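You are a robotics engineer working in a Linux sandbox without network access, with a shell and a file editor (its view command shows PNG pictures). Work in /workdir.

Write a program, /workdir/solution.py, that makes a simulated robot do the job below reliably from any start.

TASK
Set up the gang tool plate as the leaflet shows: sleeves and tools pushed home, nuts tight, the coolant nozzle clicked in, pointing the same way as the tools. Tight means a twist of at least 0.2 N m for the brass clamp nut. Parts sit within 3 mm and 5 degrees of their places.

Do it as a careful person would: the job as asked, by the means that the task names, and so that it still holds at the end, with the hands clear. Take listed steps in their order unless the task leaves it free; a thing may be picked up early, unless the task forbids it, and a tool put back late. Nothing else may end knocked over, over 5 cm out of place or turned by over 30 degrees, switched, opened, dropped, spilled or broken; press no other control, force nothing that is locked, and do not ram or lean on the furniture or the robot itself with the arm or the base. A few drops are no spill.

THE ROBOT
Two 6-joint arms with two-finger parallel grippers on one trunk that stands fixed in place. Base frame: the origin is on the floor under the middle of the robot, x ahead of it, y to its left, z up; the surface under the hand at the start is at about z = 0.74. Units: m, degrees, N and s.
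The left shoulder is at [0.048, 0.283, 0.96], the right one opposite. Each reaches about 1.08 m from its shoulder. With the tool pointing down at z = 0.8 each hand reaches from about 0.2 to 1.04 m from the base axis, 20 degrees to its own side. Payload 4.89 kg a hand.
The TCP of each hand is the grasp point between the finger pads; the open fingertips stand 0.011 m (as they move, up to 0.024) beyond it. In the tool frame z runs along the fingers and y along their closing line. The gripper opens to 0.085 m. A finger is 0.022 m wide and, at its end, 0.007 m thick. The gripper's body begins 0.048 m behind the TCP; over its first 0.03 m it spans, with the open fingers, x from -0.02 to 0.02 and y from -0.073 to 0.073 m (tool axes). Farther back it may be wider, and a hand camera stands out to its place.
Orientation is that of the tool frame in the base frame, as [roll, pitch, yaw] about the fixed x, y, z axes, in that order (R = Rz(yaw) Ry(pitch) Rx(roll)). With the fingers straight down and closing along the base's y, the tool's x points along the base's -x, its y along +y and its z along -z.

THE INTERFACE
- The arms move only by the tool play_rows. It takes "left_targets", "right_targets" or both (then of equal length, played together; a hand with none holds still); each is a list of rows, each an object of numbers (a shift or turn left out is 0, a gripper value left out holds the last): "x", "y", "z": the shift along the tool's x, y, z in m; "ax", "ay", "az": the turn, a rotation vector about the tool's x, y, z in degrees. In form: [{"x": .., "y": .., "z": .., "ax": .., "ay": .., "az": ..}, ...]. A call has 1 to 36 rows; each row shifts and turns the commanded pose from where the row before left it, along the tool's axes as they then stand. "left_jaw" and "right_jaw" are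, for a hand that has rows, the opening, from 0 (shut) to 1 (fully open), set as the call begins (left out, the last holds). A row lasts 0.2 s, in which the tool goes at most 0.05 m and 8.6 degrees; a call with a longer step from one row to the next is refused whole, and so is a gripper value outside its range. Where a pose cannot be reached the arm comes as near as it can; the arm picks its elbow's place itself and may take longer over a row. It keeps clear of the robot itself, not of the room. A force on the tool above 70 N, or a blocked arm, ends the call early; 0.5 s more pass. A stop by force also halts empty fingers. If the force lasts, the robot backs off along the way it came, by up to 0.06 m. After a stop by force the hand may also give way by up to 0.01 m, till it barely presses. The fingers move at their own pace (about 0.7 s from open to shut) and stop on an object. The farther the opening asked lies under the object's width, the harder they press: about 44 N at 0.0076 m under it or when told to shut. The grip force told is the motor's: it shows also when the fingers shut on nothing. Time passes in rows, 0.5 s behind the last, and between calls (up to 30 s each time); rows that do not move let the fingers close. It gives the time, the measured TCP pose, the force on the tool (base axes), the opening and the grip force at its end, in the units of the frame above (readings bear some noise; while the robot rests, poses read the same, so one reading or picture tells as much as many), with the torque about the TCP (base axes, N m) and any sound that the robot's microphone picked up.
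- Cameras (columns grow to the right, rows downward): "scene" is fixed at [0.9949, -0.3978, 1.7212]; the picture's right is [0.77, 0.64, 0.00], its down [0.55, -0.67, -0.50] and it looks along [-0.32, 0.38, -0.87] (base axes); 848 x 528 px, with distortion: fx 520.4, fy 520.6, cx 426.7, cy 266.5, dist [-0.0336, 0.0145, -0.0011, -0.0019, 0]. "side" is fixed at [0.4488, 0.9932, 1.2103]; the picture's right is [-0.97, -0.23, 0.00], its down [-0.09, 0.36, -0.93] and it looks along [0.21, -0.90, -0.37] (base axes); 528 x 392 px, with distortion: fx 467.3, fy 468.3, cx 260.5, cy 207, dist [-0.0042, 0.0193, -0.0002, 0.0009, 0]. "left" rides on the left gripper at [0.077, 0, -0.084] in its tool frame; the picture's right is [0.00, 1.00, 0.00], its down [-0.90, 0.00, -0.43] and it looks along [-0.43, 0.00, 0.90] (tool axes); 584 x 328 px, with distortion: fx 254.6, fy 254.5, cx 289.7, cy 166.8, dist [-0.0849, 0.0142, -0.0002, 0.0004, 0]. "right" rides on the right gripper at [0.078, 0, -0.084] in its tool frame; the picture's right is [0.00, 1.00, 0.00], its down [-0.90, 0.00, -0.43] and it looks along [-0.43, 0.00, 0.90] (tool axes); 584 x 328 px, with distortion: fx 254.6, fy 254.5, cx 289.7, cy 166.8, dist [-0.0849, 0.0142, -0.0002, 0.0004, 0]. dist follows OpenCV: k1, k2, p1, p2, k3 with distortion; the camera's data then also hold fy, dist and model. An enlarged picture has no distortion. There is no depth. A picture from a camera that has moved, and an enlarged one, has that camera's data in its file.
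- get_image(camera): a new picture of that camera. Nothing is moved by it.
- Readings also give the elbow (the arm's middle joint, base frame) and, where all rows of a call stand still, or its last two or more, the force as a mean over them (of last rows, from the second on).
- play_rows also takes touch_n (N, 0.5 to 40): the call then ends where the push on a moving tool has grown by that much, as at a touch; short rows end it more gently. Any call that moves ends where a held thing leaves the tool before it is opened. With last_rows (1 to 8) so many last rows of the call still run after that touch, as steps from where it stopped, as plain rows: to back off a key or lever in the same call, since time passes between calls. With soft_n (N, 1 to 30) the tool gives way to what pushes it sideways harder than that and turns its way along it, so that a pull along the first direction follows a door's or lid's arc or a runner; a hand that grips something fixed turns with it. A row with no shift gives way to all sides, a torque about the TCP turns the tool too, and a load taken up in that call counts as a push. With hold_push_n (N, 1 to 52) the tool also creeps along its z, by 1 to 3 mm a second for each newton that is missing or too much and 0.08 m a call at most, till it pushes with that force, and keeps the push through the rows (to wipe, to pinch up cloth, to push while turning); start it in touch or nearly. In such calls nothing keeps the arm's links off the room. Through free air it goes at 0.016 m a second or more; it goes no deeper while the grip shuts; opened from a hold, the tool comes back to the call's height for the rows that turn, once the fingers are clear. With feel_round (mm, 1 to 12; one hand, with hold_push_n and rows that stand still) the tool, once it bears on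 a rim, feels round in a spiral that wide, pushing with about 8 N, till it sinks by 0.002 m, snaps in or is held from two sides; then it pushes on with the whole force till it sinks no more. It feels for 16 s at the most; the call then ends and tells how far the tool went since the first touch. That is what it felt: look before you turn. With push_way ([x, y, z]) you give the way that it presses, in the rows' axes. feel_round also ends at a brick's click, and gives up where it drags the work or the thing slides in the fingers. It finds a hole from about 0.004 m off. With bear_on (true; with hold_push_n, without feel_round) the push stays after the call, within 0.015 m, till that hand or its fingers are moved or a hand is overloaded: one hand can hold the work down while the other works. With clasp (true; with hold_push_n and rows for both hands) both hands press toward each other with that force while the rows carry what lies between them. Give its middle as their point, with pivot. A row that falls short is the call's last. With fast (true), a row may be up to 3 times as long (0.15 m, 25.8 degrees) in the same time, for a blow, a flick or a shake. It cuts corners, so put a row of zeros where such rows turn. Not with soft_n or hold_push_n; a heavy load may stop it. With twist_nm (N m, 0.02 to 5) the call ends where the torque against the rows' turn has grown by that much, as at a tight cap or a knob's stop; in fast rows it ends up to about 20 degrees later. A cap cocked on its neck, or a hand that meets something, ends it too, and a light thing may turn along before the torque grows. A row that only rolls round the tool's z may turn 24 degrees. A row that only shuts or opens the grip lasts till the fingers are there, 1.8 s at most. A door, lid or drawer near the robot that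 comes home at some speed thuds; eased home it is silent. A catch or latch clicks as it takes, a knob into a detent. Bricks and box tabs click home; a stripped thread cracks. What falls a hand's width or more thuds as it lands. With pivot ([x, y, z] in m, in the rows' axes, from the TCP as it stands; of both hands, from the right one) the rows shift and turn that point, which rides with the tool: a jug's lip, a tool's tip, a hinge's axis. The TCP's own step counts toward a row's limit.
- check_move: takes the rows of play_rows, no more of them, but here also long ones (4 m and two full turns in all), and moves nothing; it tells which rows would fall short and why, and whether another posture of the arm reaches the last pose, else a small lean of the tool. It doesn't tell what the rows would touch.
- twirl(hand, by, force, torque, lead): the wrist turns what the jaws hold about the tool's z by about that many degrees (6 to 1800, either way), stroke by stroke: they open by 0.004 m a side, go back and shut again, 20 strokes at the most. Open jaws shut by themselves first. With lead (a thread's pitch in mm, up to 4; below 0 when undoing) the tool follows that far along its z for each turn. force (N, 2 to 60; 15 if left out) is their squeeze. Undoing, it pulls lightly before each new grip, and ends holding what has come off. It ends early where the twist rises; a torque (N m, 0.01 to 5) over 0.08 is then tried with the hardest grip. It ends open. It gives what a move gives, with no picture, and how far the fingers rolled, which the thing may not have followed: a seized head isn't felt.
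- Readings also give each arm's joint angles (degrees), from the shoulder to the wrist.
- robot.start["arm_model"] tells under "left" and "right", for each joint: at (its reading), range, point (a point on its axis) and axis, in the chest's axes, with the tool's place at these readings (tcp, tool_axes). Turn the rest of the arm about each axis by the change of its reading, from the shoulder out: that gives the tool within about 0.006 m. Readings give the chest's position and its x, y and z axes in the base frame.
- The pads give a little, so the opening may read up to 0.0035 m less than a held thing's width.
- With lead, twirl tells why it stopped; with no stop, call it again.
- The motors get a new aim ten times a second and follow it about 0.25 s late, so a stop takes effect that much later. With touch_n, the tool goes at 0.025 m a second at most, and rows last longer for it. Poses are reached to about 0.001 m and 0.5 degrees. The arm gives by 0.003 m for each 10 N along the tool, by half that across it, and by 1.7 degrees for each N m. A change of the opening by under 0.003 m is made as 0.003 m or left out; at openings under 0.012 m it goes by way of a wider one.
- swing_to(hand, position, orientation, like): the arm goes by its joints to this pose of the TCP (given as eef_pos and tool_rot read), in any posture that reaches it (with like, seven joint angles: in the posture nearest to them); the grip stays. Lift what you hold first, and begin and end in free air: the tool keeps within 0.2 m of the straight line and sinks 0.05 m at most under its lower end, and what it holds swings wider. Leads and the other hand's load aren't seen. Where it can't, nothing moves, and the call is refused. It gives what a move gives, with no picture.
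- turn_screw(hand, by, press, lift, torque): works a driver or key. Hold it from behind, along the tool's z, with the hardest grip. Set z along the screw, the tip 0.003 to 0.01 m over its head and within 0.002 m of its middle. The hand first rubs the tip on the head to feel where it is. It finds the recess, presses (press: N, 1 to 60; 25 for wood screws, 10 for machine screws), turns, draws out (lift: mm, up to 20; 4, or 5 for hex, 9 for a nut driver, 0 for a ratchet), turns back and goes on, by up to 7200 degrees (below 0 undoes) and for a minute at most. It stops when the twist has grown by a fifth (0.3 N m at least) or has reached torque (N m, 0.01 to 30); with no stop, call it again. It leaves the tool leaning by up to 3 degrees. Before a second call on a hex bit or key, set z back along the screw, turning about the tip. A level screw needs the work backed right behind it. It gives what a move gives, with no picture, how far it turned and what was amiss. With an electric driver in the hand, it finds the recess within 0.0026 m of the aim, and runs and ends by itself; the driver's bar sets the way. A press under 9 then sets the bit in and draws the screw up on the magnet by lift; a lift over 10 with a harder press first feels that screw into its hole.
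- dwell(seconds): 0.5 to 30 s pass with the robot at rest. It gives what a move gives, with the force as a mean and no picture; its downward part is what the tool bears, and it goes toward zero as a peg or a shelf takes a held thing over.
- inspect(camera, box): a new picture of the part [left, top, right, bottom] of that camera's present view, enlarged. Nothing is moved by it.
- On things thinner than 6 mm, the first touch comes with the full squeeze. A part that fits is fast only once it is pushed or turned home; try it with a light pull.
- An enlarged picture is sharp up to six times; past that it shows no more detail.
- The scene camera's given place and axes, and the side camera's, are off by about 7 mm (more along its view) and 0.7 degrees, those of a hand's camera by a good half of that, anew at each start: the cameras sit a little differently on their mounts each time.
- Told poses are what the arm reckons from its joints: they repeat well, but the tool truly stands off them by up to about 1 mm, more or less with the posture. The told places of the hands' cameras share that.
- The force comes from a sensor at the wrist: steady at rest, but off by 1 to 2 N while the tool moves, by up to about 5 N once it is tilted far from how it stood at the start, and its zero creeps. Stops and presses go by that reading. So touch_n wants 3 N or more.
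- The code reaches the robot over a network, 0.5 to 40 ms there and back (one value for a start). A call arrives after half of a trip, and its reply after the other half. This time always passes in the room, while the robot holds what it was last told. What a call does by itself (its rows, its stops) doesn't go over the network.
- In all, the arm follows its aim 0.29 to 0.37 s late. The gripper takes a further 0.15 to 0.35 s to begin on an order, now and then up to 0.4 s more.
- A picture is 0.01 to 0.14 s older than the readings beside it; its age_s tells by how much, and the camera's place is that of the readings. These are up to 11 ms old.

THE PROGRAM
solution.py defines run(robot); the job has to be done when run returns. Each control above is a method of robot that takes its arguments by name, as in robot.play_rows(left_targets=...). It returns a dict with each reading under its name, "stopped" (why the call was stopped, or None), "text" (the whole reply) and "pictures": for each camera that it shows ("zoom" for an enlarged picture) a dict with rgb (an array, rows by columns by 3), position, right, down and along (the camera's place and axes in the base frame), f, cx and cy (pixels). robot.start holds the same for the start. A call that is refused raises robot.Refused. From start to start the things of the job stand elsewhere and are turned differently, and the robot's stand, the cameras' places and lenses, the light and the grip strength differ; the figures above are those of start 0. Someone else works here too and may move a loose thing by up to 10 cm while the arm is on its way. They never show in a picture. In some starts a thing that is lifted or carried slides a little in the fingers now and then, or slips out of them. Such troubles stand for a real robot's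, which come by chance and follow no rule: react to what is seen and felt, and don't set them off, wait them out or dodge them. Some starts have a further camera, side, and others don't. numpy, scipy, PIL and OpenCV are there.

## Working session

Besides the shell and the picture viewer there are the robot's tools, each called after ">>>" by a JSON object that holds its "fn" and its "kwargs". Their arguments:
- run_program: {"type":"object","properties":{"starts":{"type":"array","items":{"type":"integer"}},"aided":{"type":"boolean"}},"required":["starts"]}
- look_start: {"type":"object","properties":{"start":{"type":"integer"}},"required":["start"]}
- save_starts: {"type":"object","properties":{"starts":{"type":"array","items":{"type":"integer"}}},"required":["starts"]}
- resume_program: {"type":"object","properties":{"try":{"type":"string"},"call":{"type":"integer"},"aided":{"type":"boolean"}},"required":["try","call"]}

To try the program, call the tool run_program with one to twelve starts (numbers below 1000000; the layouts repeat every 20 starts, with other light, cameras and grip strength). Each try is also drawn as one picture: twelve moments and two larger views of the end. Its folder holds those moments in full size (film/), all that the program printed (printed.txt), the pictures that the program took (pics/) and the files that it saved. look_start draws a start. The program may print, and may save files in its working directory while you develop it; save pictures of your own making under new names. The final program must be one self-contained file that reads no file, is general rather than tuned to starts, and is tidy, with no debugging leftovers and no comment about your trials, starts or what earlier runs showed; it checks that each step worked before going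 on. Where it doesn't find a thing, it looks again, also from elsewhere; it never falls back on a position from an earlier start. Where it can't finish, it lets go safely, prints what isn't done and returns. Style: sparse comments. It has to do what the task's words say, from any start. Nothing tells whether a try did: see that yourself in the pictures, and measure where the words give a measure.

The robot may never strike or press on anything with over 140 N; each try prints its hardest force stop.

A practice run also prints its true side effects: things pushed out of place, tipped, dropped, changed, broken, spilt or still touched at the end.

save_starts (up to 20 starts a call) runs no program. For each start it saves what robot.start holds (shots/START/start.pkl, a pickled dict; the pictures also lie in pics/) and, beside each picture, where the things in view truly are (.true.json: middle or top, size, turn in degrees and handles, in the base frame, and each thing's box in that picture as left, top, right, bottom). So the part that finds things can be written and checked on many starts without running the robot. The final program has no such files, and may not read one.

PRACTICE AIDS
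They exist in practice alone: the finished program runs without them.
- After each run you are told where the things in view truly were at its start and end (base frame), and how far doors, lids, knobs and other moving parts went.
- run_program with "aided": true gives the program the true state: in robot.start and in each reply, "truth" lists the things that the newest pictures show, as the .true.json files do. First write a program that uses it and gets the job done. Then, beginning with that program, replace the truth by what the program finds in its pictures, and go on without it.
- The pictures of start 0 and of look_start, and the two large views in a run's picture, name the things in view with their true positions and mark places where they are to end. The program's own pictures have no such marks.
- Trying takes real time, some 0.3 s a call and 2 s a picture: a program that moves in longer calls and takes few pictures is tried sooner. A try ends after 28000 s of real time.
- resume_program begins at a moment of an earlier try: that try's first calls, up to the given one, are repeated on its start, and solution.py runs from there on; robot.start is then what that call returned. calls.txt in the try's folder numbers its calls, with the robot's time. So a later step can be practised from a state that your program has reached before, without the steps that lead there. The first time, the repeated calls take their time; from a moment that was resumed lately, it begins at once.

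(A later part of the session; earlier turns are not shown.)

```bash
cd /workdir && cat src/a_geom.py src/c_arm.py
```

```text
"""Sets up the gang tool plate: holders, sleeves, tools, nuts, coolant nozzle."""
import collections
import contextlib
import functools
import itertools
import re

import cv2
import numpy as np
from scipy.ndimage import gaussian_filter
from scipy.spatial.transform import Rotation

MM = 1e-3
TABLE = 0.74
X, Y, Z = np.eye(3)


class Trouble(Exception):
    """A step did not work out."""


# ---------------------------------------------------------------- poses

def unit(v):
    return np.asarray(v, float) / (np.linalg.norm(v) + 1e-12)


def turn(axis, degrees):
    return cv2.Rodrigues(unit(axis) * np.radians(degrees))[0]


def pose(p=(0, 0, 0), R=None):
    T = np.eye(4)
    T[:3, 3] = p
    if R is not None:
        T[:3, :3] = R
    return T


def inv(T):
    return pose(-T[:3, :3].T @ T[:3, 3], T[:3, :3].T)


def apply(T, P):
    return np.asarray(P, float) @ T[:3, :3].T + T[:3, 3]


def shifted(T, d):
    return pose(T[:3, 3] + d, T[:3, :3])


def flat(x, y, yaw, z=TABLE):
    return pose((x, y, z), turn(Z, yaw))


def heading(v):
    return np.degrees(np.arctan2(v[1], v[0]))


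def level(yaw):
    return np.array([np.cos(np.radians(yaw)), np.sin(np.radians(yaw)), 0.0])


def ring(at, radius):
    return [at + radius * level(a) for a in range(0, 360, 30)]


def rotvec(R):
    return np.degrees(Rotation.from_matrix(R).as_rotvec())


def angle(a, b):
    return np.degrees(np.arccos(np.clip(unit(a) @ unit(b), -1, 1)))


def swing(a, b):
    """The least rotation that takes direction a to b."""
    axis = np.cross(a, b)
    if np.linalg.norm(axis) < 1e-9:
        axis = np.cross(a, (0.3, 0.5, 0.8))
    return turn(axis, angle(a, b))


def down(yaw, lean=0.0):
    """Fingers down, camera side towards yaw; lean tips the fingers towards that side."""
    return turn(Z, yaw) @ np.diag([1.0, -1.0, -1.0]) @ turn(Y, lean)


def apart(A, B):
    return np.linalg.norm(A[:2, 3] - B[:2, 3])


def cheapest(options):
    return min(options, key=lambda option: option[0], default=None)


def cost_of(option):
    return option[0] if option else None


def by_cost(options):
    return sorted(options, key=lambda option: option[0])


# ---------------------------------------------------------------- shapes (given in mm, kept in m)

class Shape:
    """Boxes and cylinders with the edges that a camera can see of them."""

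    def __init__(self):
        self.edges = np.zeros((0, 13))      # point, tangent, two face normals, rounding
        self.sides = []                     # cylinder walls, outlined anew for each view
        self.solids = []                    # (frame, half sizes, is round)

    def edge(self, P, T, n1, n2, rounding):
        columns = [np.broadcast_to(v, np.shape(P)) for v in (np.asarray(P) * MM, T, n1, n2)]
        self.edges = np.vstack([self.edges, np.hstack(columns + [np.full((len(P), 1), rounding * MM)])])
        return self

    def line(self, a, b, n1, n2, rounding=0.0, step=2.0):
        a, b = np.array(a, float), np.array(b, float)
        n = max(2, int(np.linalg.norm(b - a) / step))
        return self.edge(a + np.outer((np.arange(n) + 0.5) / n, b - a), unit(b - a), n1, n2, rounding)

    def rim(self, centre, normal, diameter, rounding=0.0, hole=False):
        R = swing(Z, normal)
        t = np.linspace(0, 2 * np.pi, 48 if hole else int(np.clip(2 * diameter, 12, 48)), endpoint=False)
        out = np.outer(np.cos(t), R[:, 0]) + np.outer(np.sin(t), R[:, 1])
        return self.edge(centre + out * diameter / 2, np.cross(R[:, 2], out), -out if hole else out,
                         R[:, 2], rounding)

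    def box(self, centre, size, rounding=None, step=2.0):
        c, h, E = np.array(centre, float), np.array(size, float) / 2, np.eye(3)
        self.solids.append((pose(c * MM), h * MM, False))
        if rounding is not None:
            for i, a, b in itertools.product(range(3), (-1, 1), (-1, 1)):
                n1, n2 = a * E[(i + 1) % 3], b * E[(i + 2) % 3]
                mid, half = c + h * (n1 + n2), E[i] * (h[i] - 1.5)
                self.line(mid - half, mid + half, n1, n2, rounding, step)
        return self

    def rod(self, a, b, diameter, rims=(None, None), end_diameter=None, outline=True):
        a, b = np.array(a, float), np.array(b, float)
        d2, length = end_diameter or diameter, np.linalg.norm(b - a)
        r = (diameter + d2) / 4
        self.solids.append((pose((a + b) / 2 * MM, swing(Z, b - a)), np.array([r, r, length / 2]) * MM, True))
        if outline:
            self.sides.append((a * MM, b * MM, diameter / 2 * MM, d2 / 2 * MM))
        for centre, normal, d, rounding in ((a, a - b, diameter, rims[0]), (b, b - a, d2, rims[1])):
            if rounding is not None:
                self.rim(centre, unit(normal), d, rounding)
        return self

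    def add(self, other, T, edges=True):
        self.solids += [(T @ F, h, is_round) for F, h, is_round in other.solids]
        if edges:
            E = other.edges.copy()
            E[:, :12] = (E[:, :12].reshape(-1, 3) @ T[:3, :3].T).reshape(-1, 12)
            E[:, :3] += T[:3, 3]
            self.edges = np.vstack([self.edges, E])
            self.sides += [(apply(T, a), apply(T, b), r1, r2) for a, b, r1, r2 in other.sides]
        return self

    def hides(self, eye, P, grow=0.0):
        hidden = np.zeros(len(P), bool)
        for F, half, is_round in self.solids:
            o, d = (eye - F[:3, 3]) @ F[:3, :3], (P - eye) @ F[:3, :3] + 1e-12
            h = half + grow
            t1, t2 = (-h - o) / d, (h - o) / d
            near, far = np.minimum(t1, t2).max(1), np.maximum(t1, t2).min(1)
            if is_round:
                a, b = (d[:, :2] ** 2).sum(1), d[:, :2] @ o[:2]
                root = np.sqrt(np.maximum(b * b - a * (o[:2] @ o[:2] - h[0] ** 2), 0))
                near, far = np.maximum(near, (-b - root) / a), np.minimum(far, (-b + root) / a)
            hidden |= (near < far) & (near < 1) & (far > 0)
        return hidden

    def visible(self, eye):
        """Edge points seen from eye, their tangents, and which of them lie on the outline."""
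        P, T, n1, n2, rounding = np.split(self.edges, [3, 6, 9, 12], axis=1)
        d1, d2 = ((eye - P) * n1).sum(1, keepdims=True), ((eye - P) * n2).sum(1, keepdims=True)
        crease = (d1 > 0) & (d2 > 0)
        m = np.where(crease, n1 + n2, abs(d2) * n1 + abs(d1) * n2)
        P = P + rounding * (m / (np.linalg.norm(m, axis=1, keepdims=True) + 1e-12) - n1 - n2)
        front = ((d1 > 0) | (d2 > 0))[:, 0]
        P, T, outline = [P[front]], [T[front]], [~crease[front, 0]]
        for a, b, r1, r2 in self.sides:
            axis, length = unit(b - a), np.linalg.norm(b - a)
            w = eye - a - axis * ((eye - a) @ axis)
            k = r1 / (np.linalg.norm(w) + 1e-9)
            if k < 0.7:
                n = max(3, int(length / 0.0013))
                s = np.linspace(0.0015 / length, 1 - 0.0015 / length, n)[:, None]
                for side in (-1, 1):
                    out = unit(w) * k + side * np.cross(axis, unit(w)) * np.sqrt(1 - k * k)
                    run = b - a + out * (r2 - r1)
                    P.append(a + out * r1 + s * run)
                    T.append(np.tile(unit(run), (n, 1)))
                    outline.append(np.ones(n, bool))
        P, T, outline = np.vstack(P), np.vstack(T), np.concatenate(outline)
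        seen = ~self.hides(eye, P, -0.0006)
        return P[seen], T[seen], outline[seen]

    def distance(self, P):
        best = np.full(len(P), 1.0)
        for F, half, is_round in self.solids:
            q = abs((P - F[:3, 3]) @ F[:3, :3])
            if is_round:
                q = np.stack([np.hypot(q[:, 0], q[:, 1]) - half[0], q[:, 2] - half[2]], 1)
            else:
                q = q - half
            best = np.minimum(best, np.linalg.norm(np.maximum(q, 0), axis=1) + np.minimum(q.max(1), 0))
        return best

    def corners(self):
        """For each solid, points whose hull encloses it."""
        ring = np.array([level(a) * 1.04 + s * Z for a in range(0, 360, 30) for s in (-1, 1)])
        cube = np.array(list(itertools.product((-1, 1), repeat=3)))
        return [apply(F, (ring if is_round else cube) * half) for F, half, is_round in self.solids]

    def hull(self):
        return np.vstack(self.corners())

    def points(self, step=0.007):
        """Points all over the surface."""
        cloud = []
        for F, half, is_round in self.solids:
            axes = [np.linspace(-1, 1, int(np.ceil(2 * h / step)) + 1) for h in half]
            G = np.stack(np.meshgrid(*axes), -1).reshape(-1, 3)
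            G = G[abs(G).max(1) > 0.999]
            if is_round:
                G[:, :2] *= (abs(G[:, :2]).max(1) / (np.linalg.norm(G[:, :2], axis=1) + 1e-9))[:, None]
            cloud.append(apply(F, G * half))
        return np.vstack(cloud)


# Plate: x runs from T1 to the nozzle's port, the tools point along -y.
STUDS = [(-103 + 66 * i, -9) for i in range(4)]
PORT = (135, 12, 16)
PLATE = Shape().box((0, 0, 8), (310, 70, 16), 1.1, step=3).rim(PORT, Z, 8.4, 0.4, hole=True)
for _x, _y in STUDS:
    PLATE.rod((_x, _y, 16), (_x, _y, 69.5), 5.8).rim((_x, _y, 70.5), Z, 3.9).rod((_x, 11, 16), (_x, 11, 25), 5.8)

STUD_HOLE = (14, -9)
BORE = (-7, -20, 22)
HOLDER = Shape().box((0, 0, 20), (46, 40, 40), 0.8)
HOLDER.rim((*STUD_HOLE, 40), Z, 7.0, 0.5, hole=True).rim((*STUD_HOLE, 0), -Z, 7.0, 0.5, hole=True)
HOLDER.rim((14, 11, 0), -Z, 7.0, 0.5, hole=True)
HOLDER.rim(BORE, -Y, 16.2, 0.5, hole=True).rim((-7, 20, 22), Y, 16.2, 0.5, hole=True)

# Sleeves and tools: the origin is at the shoulder, z is the way that they are pushed in.
SLEEVE = Shape().rod((0, 0, -12), (0, 0, 0), 24, (1.0, 1.0)).rod((0, 0, 0), (0, 0, 34), 15.8, (None, 1.2))
SLEEVE.rim((0, 0, -12), -Z, 10.0, 0.4, hole=True)


def tool_shape(*working_end):
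    shape = Shape().rod((0, 0, -14), (0, 0, 0), 20, (1.0, 1.0)).rod((0, 0, 0), (0, 0, 30), 9.9, (None, 1.2))
    for start, end, d1, d2 in working_end:
        shape.rod((0, 0, -start), (0, 0, -end), d1, end_diameter=d2)
    return shape


TOOLS = {
    "red": tool_shape((14, 42, 8, 8), (42, 50, 14, 14)),
    "yellow": tool_shape((14, 36, 8, 8), (36, 42, 8, 3), (42, 47, 3, 3)),
    "blue": tool_shape((14, 67, 8, 8)),
    "green": tool_shape((14, 36, 8, 8), (36, 41, 15, 15), (41, 49, 15, 2)),
}
END_FOR_END = pose((0, 0, -0.014), turn(X, 180))
LEAFLET_ORDER = ("red", "yellow", "blue", "green")
BORED = ("sleeve", *TOOLS)          # these slide into a level bore

NUT = Shape().rod((0, 0, 5), (0, 0, 16), 24.8, (0.6, 1.0)).rod((0, 0, 0), (0, 0, 5), 14, (0.6, None))
NUT.rim((0, 0, 16), Z, 6.4, 0.8, hole=True).rim((0, 0, 0), -Z, 6.4, 0.8, hole=True)

# Nozzle: the origin is under the brass body, z is up the body, the jet points along x.
JET = (49.2, 0, 74.6)
NOZZLE = Shape().rod((0, 0, 0), (0, 0, 30), 20, (0.6, 1.5)).rod((0, 0, 0), (0, 0, -9), 7.9, (None, 1.2))
NOZZLE.rod((0, 0, 30), (0, 0, 46), 9.6).rod((34, 0, 77.2), JET, 12.2, (None, 0.3), 4)
for _a, _b in (((0, 46), (3.5, 65)), ((3.5, 65), (13.5, 76)), ((13.5, 76), (34, 78))):
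    NOZZLE.rod((_a[0], 0, _a[1]), (_b[0], 0, _b[1]), 13, outline=False)

SHAPES = {"plate": PLATE, "holder": HOLDER, "sleeve": SLEEVE, "nut": NUT, "nozzle": NOZZLE, **TOOLS}
CLOUDS = {kind: shape.points(0.005) for kind, shape in SHAPES.items()}
FINE_CLOUDS = {kind: shape.points(0.002) for kind, shape in SHAPES.items()}

# Easel: the origin is the middle of the leaflet's lower edge, x points behind it.
LEAFLET = Shape().box((75, 0, 148.5), (150, 426, 297))
for _a, _b, _n in (((213, 0), (213, 297), Y), ((-213, 0), (-213, 297), -Y),
                   ((-213, 0), (213, 0), -Z), ((-213, 297), (213, 297), Z)):
    LEAFLET.line((0, *_a), (0, *_b), -X, _n, step=6)
EASEL = Shape().add(LEAFLET, pose(R=turn(Y, 26)))


def seat(kind, station=0, holder=None):
    """Where a part ends up, in the plate's frame; holder is where that station's holder sits."""
    if kind == "nozzle":
        return pose(np.array(PORT) * MM, turn(Z, -90))
    x, y = STUDS[station]
    if kind == "nut":
        return pose(np.array([x, y, 56]) * MM)
    if holder is None or kind == "holder":
        holder = pose(np.array([x - STUD_HOLE[0], y - STUD_HOLE[1], 16]) * MM)
    if kind == "holder":
        return holder
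    sleeve = holder @ pose(np.array(BORE) * MM, turn(X, -90) @ turn(Z, 90))
    return sleeve if kind == "sleeve" else sleeve @ pose((0, 0, -0.012))


def lying(height, dip=0.0):
    return pose((0, 0, height), turn(Y, 90 + dip))


# The ways in which a part can lie on a level support, the usual one first.
RESTS = {
    "holder": [pose((0, 0, h), R) @ pose((0, 0, -0.02)) for R, h in (
        (np.eye(3), 0.02), (turn(X, 90), 0.02), (turn(X, -90), 0.02),
        (turn(Y, 90), 0.023), (turn(Y, -90), 0.023), (turn(Y, 180), 0.02))],
    "nut": [pose(), lying(0.0124), pose((0, 0, 0.016), turn(Y, 180))],
    "sleeve": [lying(0.0119, 6.9), pose((0, 0, 0.012)), pose((0, 0, 0.034), turn(Y, 180))],
    "nozzle": [lying(0.01) @ pose(R=turn(Z, roll)) for roll in (82, -82)],
    **{colour: [lying(0.01)] for colour in TOOLS},
}
CRADLE = lying(0.03)
BOARD = 0.01


def cradle_cloud(*posts):
    """Points on the posts of a cradle, in the frame of the part that lies in it."""
    shape = Shape()
    for x, d in posts:
        shape.box((x, 0, 20 - d / 4), (6, d + 7, 20 - d / 2))
        for side in (-1, 1):
            shape.box((x, side * (d / 2 + 2), 30 - 0.3 * d), (6, 3, 0.4 * d))
    return apply(inv(CRADLE), shape.points(0.004))


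POSTS = {"sleeve": cradle_cloud((-6, 24), (26, 16)), **dict.fromkeys(TOOLS, cradle_cloud((-29, 8), (-7, 20), (22.5, 10)))}


# ---------------------------------------------------------------- the hand's shape

OPEN = 0.085


def fingertip(width):
    """How far the fingertips stand beyond the TCP at this opening."""
    return 0.011 + np.sqrt(0.0575 ** 2 - (width / 2 - 0.0055) ** 2) - 0.044


def finger_shape(width):
    w, tip = width / MM / 2, fingertip(width) / MM
    shape = Shape()
    for s in (-1, 1):
        shape.box((0, s * (w + 3.5), tip - 20), (22, 7, 36)).box((0, s * (w + 3.5), tip - 2), (15, 7, 4))
        shape.box((0, s * (w + 10), tip - 23), (16, 7, 34))
        shape.box((0, s * (w + 17), tip - 49), (28, 34, 22))
    return shape


def hand_shape(width):
    shape = finger_shape(width).box((0, 0, -66), (40, 146, 36)).box((-45, 0, -106), (26, 40, 50))
    return shape.rod((0, 0, -78), (0, 0, -200), 86).box((80, 0, -102), (44, 34, 44))


def pad_shape(width):
    """The finger pads' edges, for finding the camera's place on the hand."""
    w, tip = width / MM / 2, fingertip(width) / MM
    shape = Shape()
    for s in (-1, 1):
        y0, y1 = s * w, s * (w + 6.6)
        shape.line((-11, y0, tip - 7), (-11, y0, tip - 34), -X, -s * Y, step=1)
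        shape.line((-5, y0, tip), (5, y0, tip), Z, -s * Y, step=1)
        shape.line((11, y1, tip - 7), (11, y1, tip - 30), X, s * Y, step=1)
        shape.line((11, y0 + s, tip), (11, y1 - s, tip), X, Z, 5.0, step=0.5)
        shape.line((11, y0 + 2.5 * s, tip - 37.5), (11, y1 - s, tip - 37.5), X, -Z, step=0.4)
    return shape


# ---------------------------------------------------------------- arms

def posture(side, T):
    """The arm's heading, wrist roll, stretch (m short of straight) and wrist points; None if out of reach."""
    base = np.array([0.06, 0.42 * side, 0.96])
    wrist = T[:3, 3] - 0.242 * T[:3, 2]
    d = wrist - base
    radius = np.hypot(d[0], d[1])
    if radius < 0.28:
        return None
    way = heading(d) + side * np.degrees(np.arcsin(0.134 / radius))
    across = level(way + 90)
    link = np.cross(T[:3, 2], across)
    if np.linalg.norm(link) < 0.45:
        return None
    link = unit(link)
    inner = wrist - 0.1 * link
    housing = inner + 0.134 * side * across
    spare = 0.817 - np.linalg.norm(housing - base)
    roll = np.degrees(np.arctan2(np.cross(-link, T[:3, 0]) @ -T[:3, 2], -link @ T[:3, 0]))
    if spare < 0.003 or abs(roll) > 171:
        return None
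    return way, roll, spare, np.array([wrist, inner, housing])


class Arm:
    def __init__(self, rig, name):
        self.rig, self.name, self.side = rig, name, 1 if name == "left" else -1
        self.aim = self.pose
        self.correction = np.eye(4)
        self.tare = np.zeros(3)             # the force that is read in free air
        self.kind = self.hold = None        # what the hand holds, and how
        picture = rig.robot.start["pictures"][name]
        self.lens = View(picture)
        self.mount = inv(self.pose) @ self.lens.told

    def reading(self, key):
        return self.rig.last[f"{self.name}_{key}"]

    @property
    def pose(self):
        R = Rotation.from_euler("xyz", self.reading("tool_rot"), degrees=True).as_matrix()
        return pose(self.reading("eef_pos"), R)

    @property
    def width(self):
        return float(np.clip(self.reading("grip_width"), 0, 0.086))

    @property
    def force(self):
        return np.array(self.reading("force"), float)

    @property
    def holding(self):
        return self.hold is not None and -0.005 < self.width - self.hold.width < 0.003

    @property
    def held(self):
        return self.pose @ self.hold.G

    def reaches(self, T):
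        return posture(self.side, T) is not None

    def route(self, A, B, speed=0.04, spin=8.0):
        """Poses from A to B, turning the way that the wrist allows."""
        ends = posture(self.side, A), posture(self.side, B)
        yaw = rotvec(B[:3, :3] @ A[:3, :3].T)[2]
        if None not in ends:
            yaw = ends[1][0] + ends[1][1] - ends[0][0] - ends[0][1]
        rest = rotvec(A[:3, :3].T @ turn(Z, -yaw) @ B[:3, :3])
        whole = np.linalg.norm(A[:3, :3].T @ Z * yaw + rest)
        if np.linalg.norm(rest) > 5:
            whole = abs(yaw) + np.linalg.norm(rest)
        n = int(max(1, np.ceil(np.linalg.norm(B[:3, 3] - A[:3, 3]) / speed), np.ceil(whole / spin)))
        return [pose(A[:3, 3] + t * (B[:3, 3] - A[:3, 3]),
                     turn(Z, t * yaw) @ A[:3, :3] @ turn(rest, t * np.linalg.norm(rest)))
                for t in np.arange(1, n + 1) / n]

    def play(self, poses, jaw=None, **options):
        """Plays the poses as rows; gives the reason if the call was stopped."""
        if jaw is not None:
            options[f"{self.name}_jaw"] = float(np.clip(jaw / OPEN, 0, 1))
        for first in range(0, len(poses), 36):
            path = [self.aim] + poses[first:first + 36]
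            steps = [inv(A) @ B for A, B in zip(path, path[1:])]
            rows = [dict(zip(("x", "y", "z", "ax", "ay", "az"), np.r_[T[:3, 3], rotvec(T[:3, :3])].round(7).tolist()))
                    for T in steps]
            stopped = self.rig.call("play_rows", **{f"{self.name}_targets": rows}, **options)["stopped"]
            self.aim = path[-1]
            if stopped:
                self.aim, row = self.pose, re.search(r"row (\d+).*on the row's line", stopped)
                if row and int(row[1]) < len(path):
                    A, B = path[int(row[1]) - 1:int(row[1]) + 1]
                    way = unit(B[:3, 3] - A[:3, 3])
                    if np.linalg.norm(difference(A, B)[3:]) < 0.005:
                        self.aim = shifted(B, way * ((self.aim[:3, 3] - B[:3, 3]) @ way))
                return stopped
        return None

    def astray(self, T):
        error = difference(self.pose, T)
        return np.linalg.norm(error[:3]) > 0.004 or np.linalg.norm(error[3:]) > 0.02

    def resync(self):
        self.aim = self.pose

    def move(self, *stations, speed=0.04, spin=8.0, **options):
        poses = [self.aim]
        for T in stations:
            if not np.allclose(T, poses[-1], atol=1e-6):
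                poses += poses[-1:] * (len(poses) > 1) + self.route(poses[-1], T, speed, spin)
        return self.play(poses[1:] or poses, **options)

    def shift(self, d, **options):
        return self.move(shifted(self.aim, d), **options)

    def grip(self, width):
        self.play([self.aim], jaw=width)

    def settle(self, point, target, approach, tolerance=0.00025):
        """Brings a point of the tool's frame onto target; small errors need a run-up along approach."""
        for _ in range(3):
            error = target - apply(self.pose, point)
            if np.linalg.norm(error - approach * (error @ approach)) < tolerance and abs(error @ approach) < 0.001:
                return
            goal = shifted(self.aim, error)
            if self.play([shifted(goal, -0.004 * approach), shifted(goal, -0.002 * approach), goal]):
                raise Trouble("the hand was stopped while lining up")

    def view(self, around=None):
        """A picture from the hand's camera, enlarged to the given points if there are any."""
        if around is None:
            picture = self.rig.robot.get_image(camera=self.name)["pictures"][self.name]
        else:
            self.lens.T = self.pose @ self.mount
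            uv, size = self.lens.project(around), self.lens.size
            r2 = np.minimum((((uv - self.lens.centre) / self.lens.f) ** 2).sum(1, keepdims=True), 2.0)
            uv = np.clip(self.lens.centre + (uv - self.lens.centre) * (1 - 0.075 * r2), 0, size)
            share = np.clip(((np.ptp(uv, axis=0) + 24) / size).max(), 0.2, 1.0)
            corner = np.clip((uv.min(0) + uv.max(0) - share * size) / 2, 0, size * (1 - share))
            box = np.round(np.r_[corner, corner + share * size]).astype(int).tolist()
            picture = self.rig.robot.inspect(camera=self.name, box=box)["pictures"]["zoom"]
        return View(picture, self.correction, self.pose, self.width)


class Rig:
    def __init__(self, robot):
        self.robot, self.last, self.clicked = robot, robot.start, False
        self.left, self.right = Arm(self, "left"), Arm(self, "right")
        self.arms = [self.left, self.right]

    def call(self, control, **arguments):
        try:
            self.last = getattr(self.robot, control)(**arguments)
        except self.robot.Refused as refusal:
            raise Trouble(f"{control} was refused: {refusal}") from None
        self.clicked |= any(word in self.last["text"] for word in ("snap", "click"))
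        return self.last
```

```bash
cd /workdir && cat src/f_plan.py
```

```text
# ---------------------------------------------------------------- planning

STEPS = ([(kind, i) for kind in ("holder", "sleeve") for i in range(4)] + list(zip(LEAFLET_ORDER, range(4)))
         + [("nut", i) for i in range(4)] + [("nozzle", 0)])
CLEAR = 0.082           # carried this far over the table, a thing passes over all parts
STANDOFF = 0.075        # the hand looks at a part from this far back
DEEPER = 0.0058         # a cradle's posts keep the fingers this far from a full grip

# Where a part is gripped (mm): the place along its z, its width there, how far the fingertips reach past.
GRIPS = {"holder": (20, 40, 11.6), "nut": (10.5, 24.8, 5.5), "sleeve": (-13, 24, 7), "nozzle": (17, 20, 7),
         **{colour: (-13, 20, 7) for colour in TOOLS}}
SPARE_GRIPS = {"sleeve": ((-6, 24), (-18, 24), (6, 24), (14, 15.8), (26, 15.8), (38, 15.8)),
               "nut": ((10.5, 24.8), (0, 24.8), (21, 24.8)), "nozzle": ((17, 20), (0, 20), (32, 20)), "holder": ((20, 40),),
               **dict.fromkeys(TOOLS, ((-7, 20), (-20, 20), (5, 20), (14, 9.9), (32, 9.9)))}
END_GRIPS = {"sleeve": (11, 46), "nut": (8, 16), "holder": (20, 40)}
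HOSE = (24, 0, 77.3)    # the nozzle is taken here where its body can't be got at
HOSE_WIDTH = 0.013
ROLL = (110, 196)       # rolled this far from its other side, the nozzle topples on to rest on its usual one
# How a part goes in: the way along its z, over what length (mm), and its point that enters first (mm).
ENTRIES = {"holder": (-1, 54.5, (*STUD_HOLE, 0)), "nut": (-1, 14.5, (0, 0, 0)), "sleeve": (1, 34, (0, 0, 34)),
           "nozzle": (-1, 9, (0, 0, -9)), **{colour: (1, 30, (0, 0, 30)) for colour in TOOLS}}
WORK_ZONE = [(-175, 240, -60, 70), (-150, 110, -150, 0)]

Hold = collections.namedtuple("Hold", "G width cost")               # G: the part's pose in the tool's frame
Pick = collections.namedtuple("Pick", "cost arm part hold T opening")


def backed(T, distance):
    return shifted(T, -distance * T[:3, 2])


def lifted(T, hand):
    lowest = min(apply(T, hand.ends)[:, 2].min(), apply(T, hand.body)[:, 2].min() - 0.008)
    return shifted(T, Z * max(0.0, TABLE + CLEAR - lowest))


def run_up(kind, goal):
    """The shift from a seat to where the part is just clear of it."""
    sign, length, _ = ENTRIES[kind]
    return -sign * (length + 4) * MM * goal[:3, 2]


def strain(arm, T):
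    """A cost that grows near the limits of the arm."""
    _, roll, spare, _ = posture(arm.side, T)
    return abs(roll) / 600 + max(0, abs(roll) - 150) / 25 + max(0, 1 - spare / 0.03)


def stances(arm, kind, T, G, tilts=(0,)):
    """The reachable poses of the tool, with their costs, for a part at T that may turn about its own axis."""
    if kind in ("holder", "nozzle", "plate"):
        spins = [0]
    else:
        spins = range(0, 360, 15) if abs(T[2, 2]) > 0.7 else [a + tilt for a in (0, 180) for tilt in tilts]
    poses = [T @ pose(R=turn(Z, a)) @ inv(G) for a in spins]
    return by_cost((strain(arm, P) + 3 * abs(P[2, 1]), P) for P in poses
                   if P[2, 2] < -0.5 and abs(P[2, 1]) < 0.2 + max(tilts) / 60 and arm.reaches(P))


def holds(part):
    """The grips on a resting part: the closing line level, the fingers leaning about it."""
    along, width, depth = np.array(GRIPS[part.kind]) * MM
    R, leans, found = part.T[:3, :3], (0, 7, 15, 30, 45), []
    if part.kind == "holder":
        yaws = heading(R[:, abs(R[2]).argmin()]) + np.arange(0, 360, 90)
    elif abs(R[2, 2]) > 0.7:
        yaws, leans = [heading(R[:, 0])], (0, 20, 45)
    else:
        yaws = heading(R[:, 2]) + np.array([180, 0])
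    if part.cradled:
        depth, leans = depth - DEEPER, (0, 5, 10)
    if part.kind == "nozzle":
        leans += (52, 58)
    grips = [(along * Z, width, yaw, 0.6 * (level(yaw) @ R[:, 2] > 0.5)) for yaw in yaws]
    if part.kind == "nozzle":
        grips += [(np.array(HOSE) * MM, HOSE_WIDTH, heading(R @ (1, 0, 0.1)) + a, 2) for a in (0, 180)]
    for (at, across, yaw, cost), lean in itertools.product(grips, {s * a for a in leans for s in (1, -1)}):
        tool = down(yaw, lean)
        if part.kind == "holder" and abs(tool[:, 1] @ R[:, 0]) > 0.7:
            across, cost = 0.046, cost + 1
        found.append(hold_at(part, at, tool, across, depth, cost + abs(lean) / (10 if part.cradled else 40)))
    return sorted(filter(None, found), key=lambda hold: hold.cost)


def hold_at(part, at, tool, width, depth, cost):
    """The hold with the fingertips this far past a place on the part, or as far as the floor lets them."""
    T, hand = pose(apply(part.T, at) - tool[:, 2] * (fingertip(width) - depth), tool), empty_hand(width)
    T[2, 3] += max(0.0, part.floor + 0.0015 - apply(T, hand.ends)[:, 2].min())
    return Hold(inv(T) @ part.T, width, cost) if apply(T, hand.body)[:, 2].min() > part.floor + 0.01 else None


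def makeshifts(part):
    """Any grips that will do to take a part out of an awkward place."""
    R, found = part.T[:3, :3], []
    side = R[:, 1] if part.kind != "nozzle" else np.cross(Z, R[:, 2])
    grips = [(side, *grip) for grip in SPARE_GRIPS[part.kind]] + [(R[:, 0], 20, 46)] * (part.kind == "holder")
    if part.kind in END_GRIPS:
        grips.append((R[:, 2], *END_GRIPS[part.kind]))
    for rank, (closing, along, width) in enumerate(grips):
        for sign, lean, depth in itertools.product((1, -1), (0, -15, 15, -30, 30, -45, 45), (7, 4, 1.5)):
            tool = down(heading(sign * closing) + 90, lean)
            hold = abs(unit(closing)[2]) < 0.6 and hold_at(
                part, along * MM * Z, swing(tool[:, 1], sign * closing) @ tool, width * MM, depth * MM,
                rank / 5 + abs(lean) / 40 + 3 / depth)
            if hold:
                gaps = finger_shape(hold.width).distance(apply(hold.G, FINE_CLOUDS[part.kind]))
                found += [hold] * bool(gaps.min() > -0.001 and (gaps < 0.0006).sum() >= 8)
    return found


def plate_holds():
    found = []
    for x, tips, yaw, lean in itertools.product((-4, -25), (2, 11), (0, 180), (0, -12, 12)):
        tool = down(yaw, lean)
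        T = pose(np.array([x, 0, tips + abs(lean) / 7]) * MM - tool[:, 2] * fingertip(0.07), tool)
        found.append(Hold(inv(T), 0.07, abs(x + 4) / 15 + tips / 10 + abs(lean) / 20))
    return found


def grasp(arm, part, hold, cloud, tilts=(0,)):
    """The best way for an arm to come to this hold on a resting part; None if there is no room."""
    extras, floor = (0.004,) if part.cradled else (0.015, 0.006), part.floor - TABLE + 0.0008
    for extra in extras:
        hand = empty_hand(round(hold.width + extra, 3))
        for cost, T in stances(arm, part.kind, part.T, hold.G, tilts):
            if all(hand.room(arm, backed(T, d), cloud, floor) > 0.0003 for d in (0, STANDOFF, 0.015, 0.04)):
                return Pick(hold.cost + cost + 0.5 * (extra < extras[0]), arm, part, hold, T, hold.width + extra)
    return None


def seating(arm, hold, kind, goal, cloud, off_plate, care):
    """The cost and the tool's pose of the best way to seat a held part, or None; care widens the margins."""
    options = stances(arm, kind, goal, hold.G, (0, -10, 10, -20, 20))
    if kind == "nut":
        options = [(cost, T) for cost, T in options if T[2, 2] < -0.99 and abs(posture(arm.side, T)[1]) < 45][:3]
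    for cost, T in options:
        loaded, released = Hand(hold.width, SHAPES[kind], hold.G), empty_hand(round(hold.width + 0.008, 3))
        before = shifted(T, run_up(kind, goal))
        checks = [(released, backed(T, d), cloud) for d in (STANDOFF, 0, 0.03)]
        checks += [(loaded, lifted(before, loaded), cloud), (loaded, before, cloud), (loaded, T, off_plate)]
        if kind == "nut":
            checks += [(empty_hand(0.038), T @ pose(R=turn(Z, a)), cloud) for a in (-120, -60, 60, 120)]
        if all(hand.room(arm, at, points) > (care - 1) * MM and posture(arm.side, at)[2] > 0.01 * care
               for hand, at, points in checks):
            return cost, T
    return None


def resting(kind, rest, at, yaw):
    middle = apply(rest, SHAPES[kind].hull().mean(0))
    return Part(kind, flat(at[0], at[1], yaw) @ shifted(rest, -middle * (1, 1, 0)))


def in_the_way(part, arm, hand, poses, gap=0.004):
    cloud = padded(apply(part.T, CLOUDS[part.kind]), gap)
    return not part.cradled and any(hand.room(arm, T, cloud, -1) < 0 for T in poses)


def upset(part):
    """The angle between how a part lies and how it usually does."""
    return angle(part.T[2, :3], RESTS[part.kind][0][2, :3])


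def rolled(T, degrees):
    """A lying nozzle's pose after it has rolled from its other side towards its usual one."""
    return shifted(T, np.cross(Z, T[:3, 2]) * 0.01 * np.radians(degrees)) @ pose(R=turn(Z, -degrees))


class Planner:
    def __init__(self, bench, arms):
        self.bench, self.arms = bench, arms
        self.whim, self.luck = 0, np.random.default_rng(0)          # after failures, other grips get their turn

    def surroundings(self, part, movable=True):
        return np.vstack([self.bench.cloud(part, movable, near=part.middle), padded(apply(part.T, CLOUDS[part.kind]), 0.0)])

    def shuffled(self, options):
        options = (hold._replace(cost=hold.cost + self.whim * self.luck.random()) for hold in options)
        return sorted(options, key=lambda hold: hold.cost)

    def picks(self, part, movable=True):
        cloud, options = self.surroundings(part, movable), [] if part.askew else self.shuffled(holds(part))
        return by_cost(filter(None, (grasp(arm, part, hold, cloud) for hold in options for arm in self.arms)))

    def rescues(self, part):
        """The best makeshift picks, one for each arm and direction."""
        cloud, found = self.surroundings(part), {}
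        for hold, arm in itertools.product(self.shuffled(makeshifts(part)), self.arms):
            key = (arm.name, *hold.G[:3, :3].round(1).ravel())
            tilts = (0,) if abs(hold.G[1, 2]) > 0.5 else (0, -12, 12, -25, 25)
            found[key] = found.get(key) or grasp(arm, part, hold, cloud, tilts)
        return by_cost(filter(None, found.values()))

    def seating(self, arm, hold, step, part=None, movable=True, care=1):
        goal = self.bench.seat(*step)
        if not stances(arm, step[0], goal, hold.G, (0, -20, 20)):
            return None
        return seating(arm, hold, step[0], goal, *(self.bench.cloud(part, movable, plate, goal[:3, 3])
                                                   for plate in (True, False)), care)

    def direct(self, step, part, movable=True):
        """The picks from which a part can go straight to its seat, each with its whole cost."""
        found = [(pick, self.seating(pick.arm, pick.hold, step, part, movable)) for pick in self.picks(part, movable)]
        return by_cost(pick._replace(cost=pick.cost + seated[0]) for pick, seated in found if seated)

    def clearings(self, step, part):
        """The loose parts that alone keep a part from its seat, each with a test for the place that it is taken to."""
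        pick = cheapest(self.direct(step, part, movable=False))
        if pick is None:
            return []
        seated = self.seating(pick.arm, pick.hold, step, part, False)[1]
        before = shifted(seated, run_up(step[0], self.bench.seat(*step)))
        hand = Hand(pick.opening, part.shape, pick.hold.G)
        poses = [backed(T, d) for T in (pick.T, seated, before) for d in (0, 0.03)]
        return [(other, lambda laid, _: None if in_the_way(laid, pick.arm, hand, poses, 0.015) else 0)
                for other in self.bench.loose if other is not part and in_the_way(other, pick.arm, hand, poses)]

    def way_out(self, arm, hand, part):
        """The pose, aside if something overhangs the part that has been gripped, from which it can be lifted."""
        cloud = self.bench.cloud(part, near=part.middle)
        above = cloud[cloud[:, 2] > apply(part.T, part.shape.hull())[:, 2].max()]

        def merit(d):
            rising = min(hand.room(arm, shifted(arm.aim, d + h * Z), above) for h in np.arange(0, CLEAR, 0.008))
            sliding = min(hand.room(arm, shifted(arm.aim, k * d), cloud) for k in (0.3, 0.6, 1))
            return min(rising, 0.004) + min(sliding, 0) - 0.03 * np.linalg.norm(d)

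        if part.cradled or merit(np.zeros(3)) > 0.003:
            return arm.aim
        return shifted(arm.aim, max((d for r in (0, 0.008, 0.02, 0.035) for d in ring(np.zeros(3), r)), key=merit))

    def spots(self, part, keep_out=()):
        """Places on the table where a part may be laid aside, the best first; keep_out are poses of the plate."""
        bench, chosen = self.bench, []
        clearance = cv2.distanceTransform(bench.free.astype(np.uint8), cv2.DIST_L2, 5)[::5, ::5] * CELL
        P, clearance = CELLS[::5, ::5][clearance > 0.05], clearance[clearance > 0.05]
        for other in bench.loose:
            if other is not part:
                distances = np.linalg.norm(P[:, None, :2] - apply(other.T, other.shape.hull())[:, :2], axis=-1)
                clearance = np.minimum(clearance, distances.min(1))
        cost = (np.linalg.norm(P - part.middle, axis=1) + 10 * np.maximum(0, 0.075 - clearance)
                + 2 * np.maximum(0, abs(P[:, 0] - 0.64) - 0.14) + 2 * np.maximum(0, abs(P[:, 1]) - 0.5))
        zone = [(x0 - 40, x1 + 40, y0 - 40, y1 + 40) for x0, x1, y0, y1 in WORK_ZONE]
        for at in P[np.argsort(cost)]:
            if all(np.linalg.norm(at - p) > 0.07 for p in chosen) and not any(
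                    within(T, [at], zone) for T in [bench.plate, *keep_out]):
                chosen.append(at)
                yield at

    def layings(self, part, grips, keep_out=()):
        """For spot after spot, the ways to lay a part down there with one of the (cost, arm, hold) grips."""
        grips = [(cost + drop / MM, arm, hold._replace(G=shifted(hold.G, drop * Z)), *more)
                 for drop in (0, 0.003, 0.006) for cost, arm, hold, *more in grips]
        for at in itertools.islice(self.spots(part, keep_out), 30 * bool(grips)):
            cloud, found = self.bench.cloud(part, near=at, on_board=False), []
            for rest in RESTS[part.kind]:
                for yaw in [0] if part.kind != "holder" and abs(rest[2, 2]) > 0.7 else range(0, 360, 30):
                    laid = resting(part.kind, rest, at, yaw)
                    if part.shape.distance(apply(inv(laid.T), cloud[:, :3])).min(initial=1) < 0.012:
                        continue
                    laying, grip = first_grasp(laid, grips, cloud)
                    if laying:
                        twist = angle(laid.T[:2, :3].ravel(), part.T[:2, :3].ravel())
                        found.append((laying.cost + twist / 300 + 9 * (rest is not RESTS[part.kind][0]), grip, laying))
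            yield by_cost(found), cloud

    def laying(self, arm):
        """The handiest way to lay down what a hand holds; None if there is none."""
        layings = self.layings(Part(arm.kind, arm.held), [(0, arm, arm.hold)])
        return next((options[0][2] for options, _ in layings if options), None)

    def detour(self, part, test=lambda laid, cloud: 0, keep_out=()):
        """A pick and a laying that take a part elsewhere; test gives what a place costs, None if it won't do."""
        found = self.transfer(part, self.picks(part), test, keep_out)
        if not part.cradled and (found is None or self.whim * self.luck.random() > 1.5):
            found = self.transfer(part, self.rescues(part), lambda laid, _: 0 if upset(laid) < upset(part) + 20 else None,
                                  keep_out) or found
        if found is None:
            raise Trouble(f"the {part.kind} can't be moved to a better place")
        return found

    def transfer(self, part, picks, test, keep_out):
        tumble = None
        for options, cloud in self.layings(part, [(pick.cost, pick.arm, pick.hold, pick) for pick in picks], keep_out):
            good = []
            for cost, grip, laying in options:
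                extra = test(laying.part, cloud)
                if extra is not None:
                    good.append((cost + extra, grip[3], laying))
                elif tumble is None and upset(laying.part) < upset(part) - 30:
                    tumble = grip[3], laying
            if good:
                return cheapest(good)[1:]
            if tumble and upset(tumble[1].part) > 25:
                break
        return tumble

    def handiness(self, step, part):
        """A test for places from which a part can go straight to its seat."""
        grips = self.seatable(step, part)
        return lambda laid, cloud: cost_of(upset(laid) < 20 and first_grasp(laid, grips, cloud)[0])

    def rolling(self, part, cloud):
        """The pick by which a nozzle on its other side can be rolled over where it lies, if there is room."""
        if upset(part) < 90 or NOZZLE.distance(apply(inv(rolled(part.T, ROLL[1])), cloud[:, :3])).min(initial=1) < 0.012:
            return None
        stages = [Part("nozzle", rolled(part.T, a)) for a in np.linspace(ROLL[0], 0, 4)]
        return next((grasp(arm, part, hold, cloud) for hold in holds(part) for arm in self.arms
                     if hold.width == HOSE_WIDTH and all(grasp(arm, stage, hold, cloud) for stage in stages)), None)

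    def seatable(self, step, part=None):
        """The grips on a part in its usual rest with which it can be seated."""
        sample = resting(step[0], RESTS[step[0]][0], (0, 0), 0)
        found = [(self.seating(arm, hold, step, part, False), arm, hold) for hold in holds(sample) for arm in self.arms]
        return by_cost((seated[0] + hold.cost, arm, hold) for seated, arm, hold in found if seated)

    def way(self, arm, goal, hand):
        """Stations of a path to the goal that passes over everything."""
        cloud = self.bench.cloud()
        cloud = cloud[cloud[:, 2] > TABLE + 0.05]
        first, last = lifted(arm.aim, hand), lifted(goal, hand)
        for rise, pull in itertools.product((0, 0.03, 0.07, 0.14, 0.24), (0, 0.06, 0.15)):
            vias = [shifted(T, Z * min(rise, max(0, 1.14 - T[2, 3])) - pull * X) for T in (first, last)]
            stations = [first] + vias * (rise + pull > 0) + [last]
            poses = [T for A, B in zip(stations, stations[1:]) for T in arm.route(A, B, 0.02)]
            poses = list(itertools.dropwhile(lambda T: not arm.reaches(T), poses[:5])) + poses[5:]
            if all(hand.room(arm, T, cloud, CLEAR - 0.006) > 0.002 for T in poses[:-1]):
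                return stations + [goal]
        raise Trouble(f"no clear way for the {arm.name} hand")

    def viewpoint(self, step):
        """An arm, and a pose from which its camera shows how deep the parts at this step's station sit."""
        at, hand = self.bench.seat(*step)[:3, 3] * (1, 1, 0) + (TABLE + 0.035) * Z, empty_hand(OPEN)
        cloud, front, options = self.bench.cloud(near=at), heading(-self.bench.plate[:3, 1]), []
        for arm, yaw, lean in itertools.product(self.arms, range(-60, 61, 20), (0, -15, 15)):
            T = pose(at, down(front + yaw, lean)) @ pose((-0.02, 0, -0.115))
            if hand.room(arm, T, cloud, CLEAR) > 0.004:
                options.append((strain(arm, T) + (abs(yaw) + abs(lean)) / 60 + apart(arm.aim, T), arm, T))
        if not options:
            raise Trouble("there is no room to look at the plate")
        return cheapest(options)[1:]

    def workable(self, plate, steps, limit, care, loose_arms):
        """Whether these steps can be done with the plate there, at costs under the limit."""
        cloud = self.bench.cloud(movable=False, plate=False, near=plate[:3, 3], radius=0.36)
        for kind, station in steps:
            cradled = kind in BORED
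            sample = Part(kind, flat(0, 0, 0) @ (CRADLE if cradled else RESTS[kind][0]), cradled=cradled)
            arms = self.arms[1:] if cradled else self.arms if kind == "nozzle" else loose_arms
            grips = [hold for hold in holds(sample) if hold.G[0, 2] < 0 or not cradled]
            spare = limit + (1.4 if kind == "nozzle" else 0)
            found = ((seating(arm, hold, kind, plate @ seat(kind, station), cloud, cloud, care), hold)
                     for hold in grips if hold.cost < spare for arm in arms)
            if not any(seated and seated[0] + hold.cost < spare for seated, hold in found):
                return False
        return True

    def plate_move(self, steps):
        """A pick of the plate, the poses that it passes to a better place, and the parts that are in the way."""
        bench, plate = self.bench, Part("plate", self.bench.plate)
        own = bench.cloud(movable=False, near=plate.T[:3, 3])
        picks = by_cost(filter(None, (grasp(arm, plate, hold, own) for hold in plate_holds() for arm in self.arms)))
        cloud, hull = bench.cloud(movable=False, plate=False), PLATE.hull()[:8]
        cloud = cloud[cloud[:, 2] < TABLE + 0.3]
        clearance = cv2.distanceTransform(bench.free.astype(np.uint8), cv2.DIST_L2, 5) * CELL
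        things = [apply(part.T, part.shape.hull()) for part in bench.loose if not part.cradled]
        goals = []
        for x, y, yaw in itertools.product(np.arange(0.56, 0.83, 0.025), np.arange(-0.15, 0.21, 0.025), range(-180, 180, 15)):
            T = flat(x, y, heading(plate.T[:3, 0]) + yaw)
            i, j = np.round((apply(T, hull)[:, :2] - CELLS[0, 0, :2]) / CELL).astype(int).T
            if clearance[i, j].min() > 0.03:
                crowd = sum(within(T, P, [(-170, 170, -50, 50)]) for P in things)
                goals.append((10 * apart(T, plate.T) + abs(yaw) / 60 + crowd, T))
        plans = []
        for cost, goal in by_cost(goals):
            if plans and cost > cheapest(plans)[0] or len(plans) > 8:
                break
            if picks and self.workable(goal, steps, 0.7, 3, self.arms[:1]):
                plans += itertools.islice(self.carries(picks, goal, cloud), 1)
        if not plans:
            raise Trouble("the plate can't be moved to a better place")
        return cheapest(plans)[1:]

    def carries(self, picks, goal, cloud):
        """Low paths of the gripped plate to the goal, which only loose parts are in the way of."""
        start, shape = self.bench.plate, self.bench.assembly()
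        for pick in picks[:8]:
            arm, G = pick.arm, pick.hold.G
            hand, wide, found = Hand(pick.opening, shape, G), Hand(pick.opening + 0.01, shape, G), []
            slid = pose(goal[:3, 3], start[:3, :3])
            for vias in ([], [slid], *([shifted(start, 0.04 * level(a))] for a in range(0, 360, 90))):
                stations = [T @ inv(G) for T in (start, *vias, goal)]
                poses = [T for A, B in zip(stations, stations[1:]) for T in arm.route(A, B, 0.012, 4)]
                least = min(0.008, hand.room(arm, pick.T, cloud, -1) - 0.001)
                if all(hand.room(arm, T, cloud, -1) > least for T in poses + [backed(poses[-1], STANDOFF)]):
                    blockers = [part for part in self.bench.loose if in_the_way(part, arm, wide, [pick.T] + poses)]
                    sweep = sum(angle(A[:3, 1], B[:3, 1]) for A, B in zip(poses, poses[1:]))
                    found.append((10 * apart(start, goal) + sweep / 60 + len(blockers) + 0.2 * len(vias) + pick.cost,
                                  pick, [T @ G for T in poses], blockers))
            if found:
                yield cheapest(found)


def first_grasp(part, grips, cloud):
    """The first of the (cost, arm, hold) grips that can be taken on a part, with that cost added."""
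    for grip in grips:
        found = grasp(grip[1], part, grip[2], cloud)
        if found:
            return found._replace(cost=found.cost + grip[0]), grip
    return None, None
```

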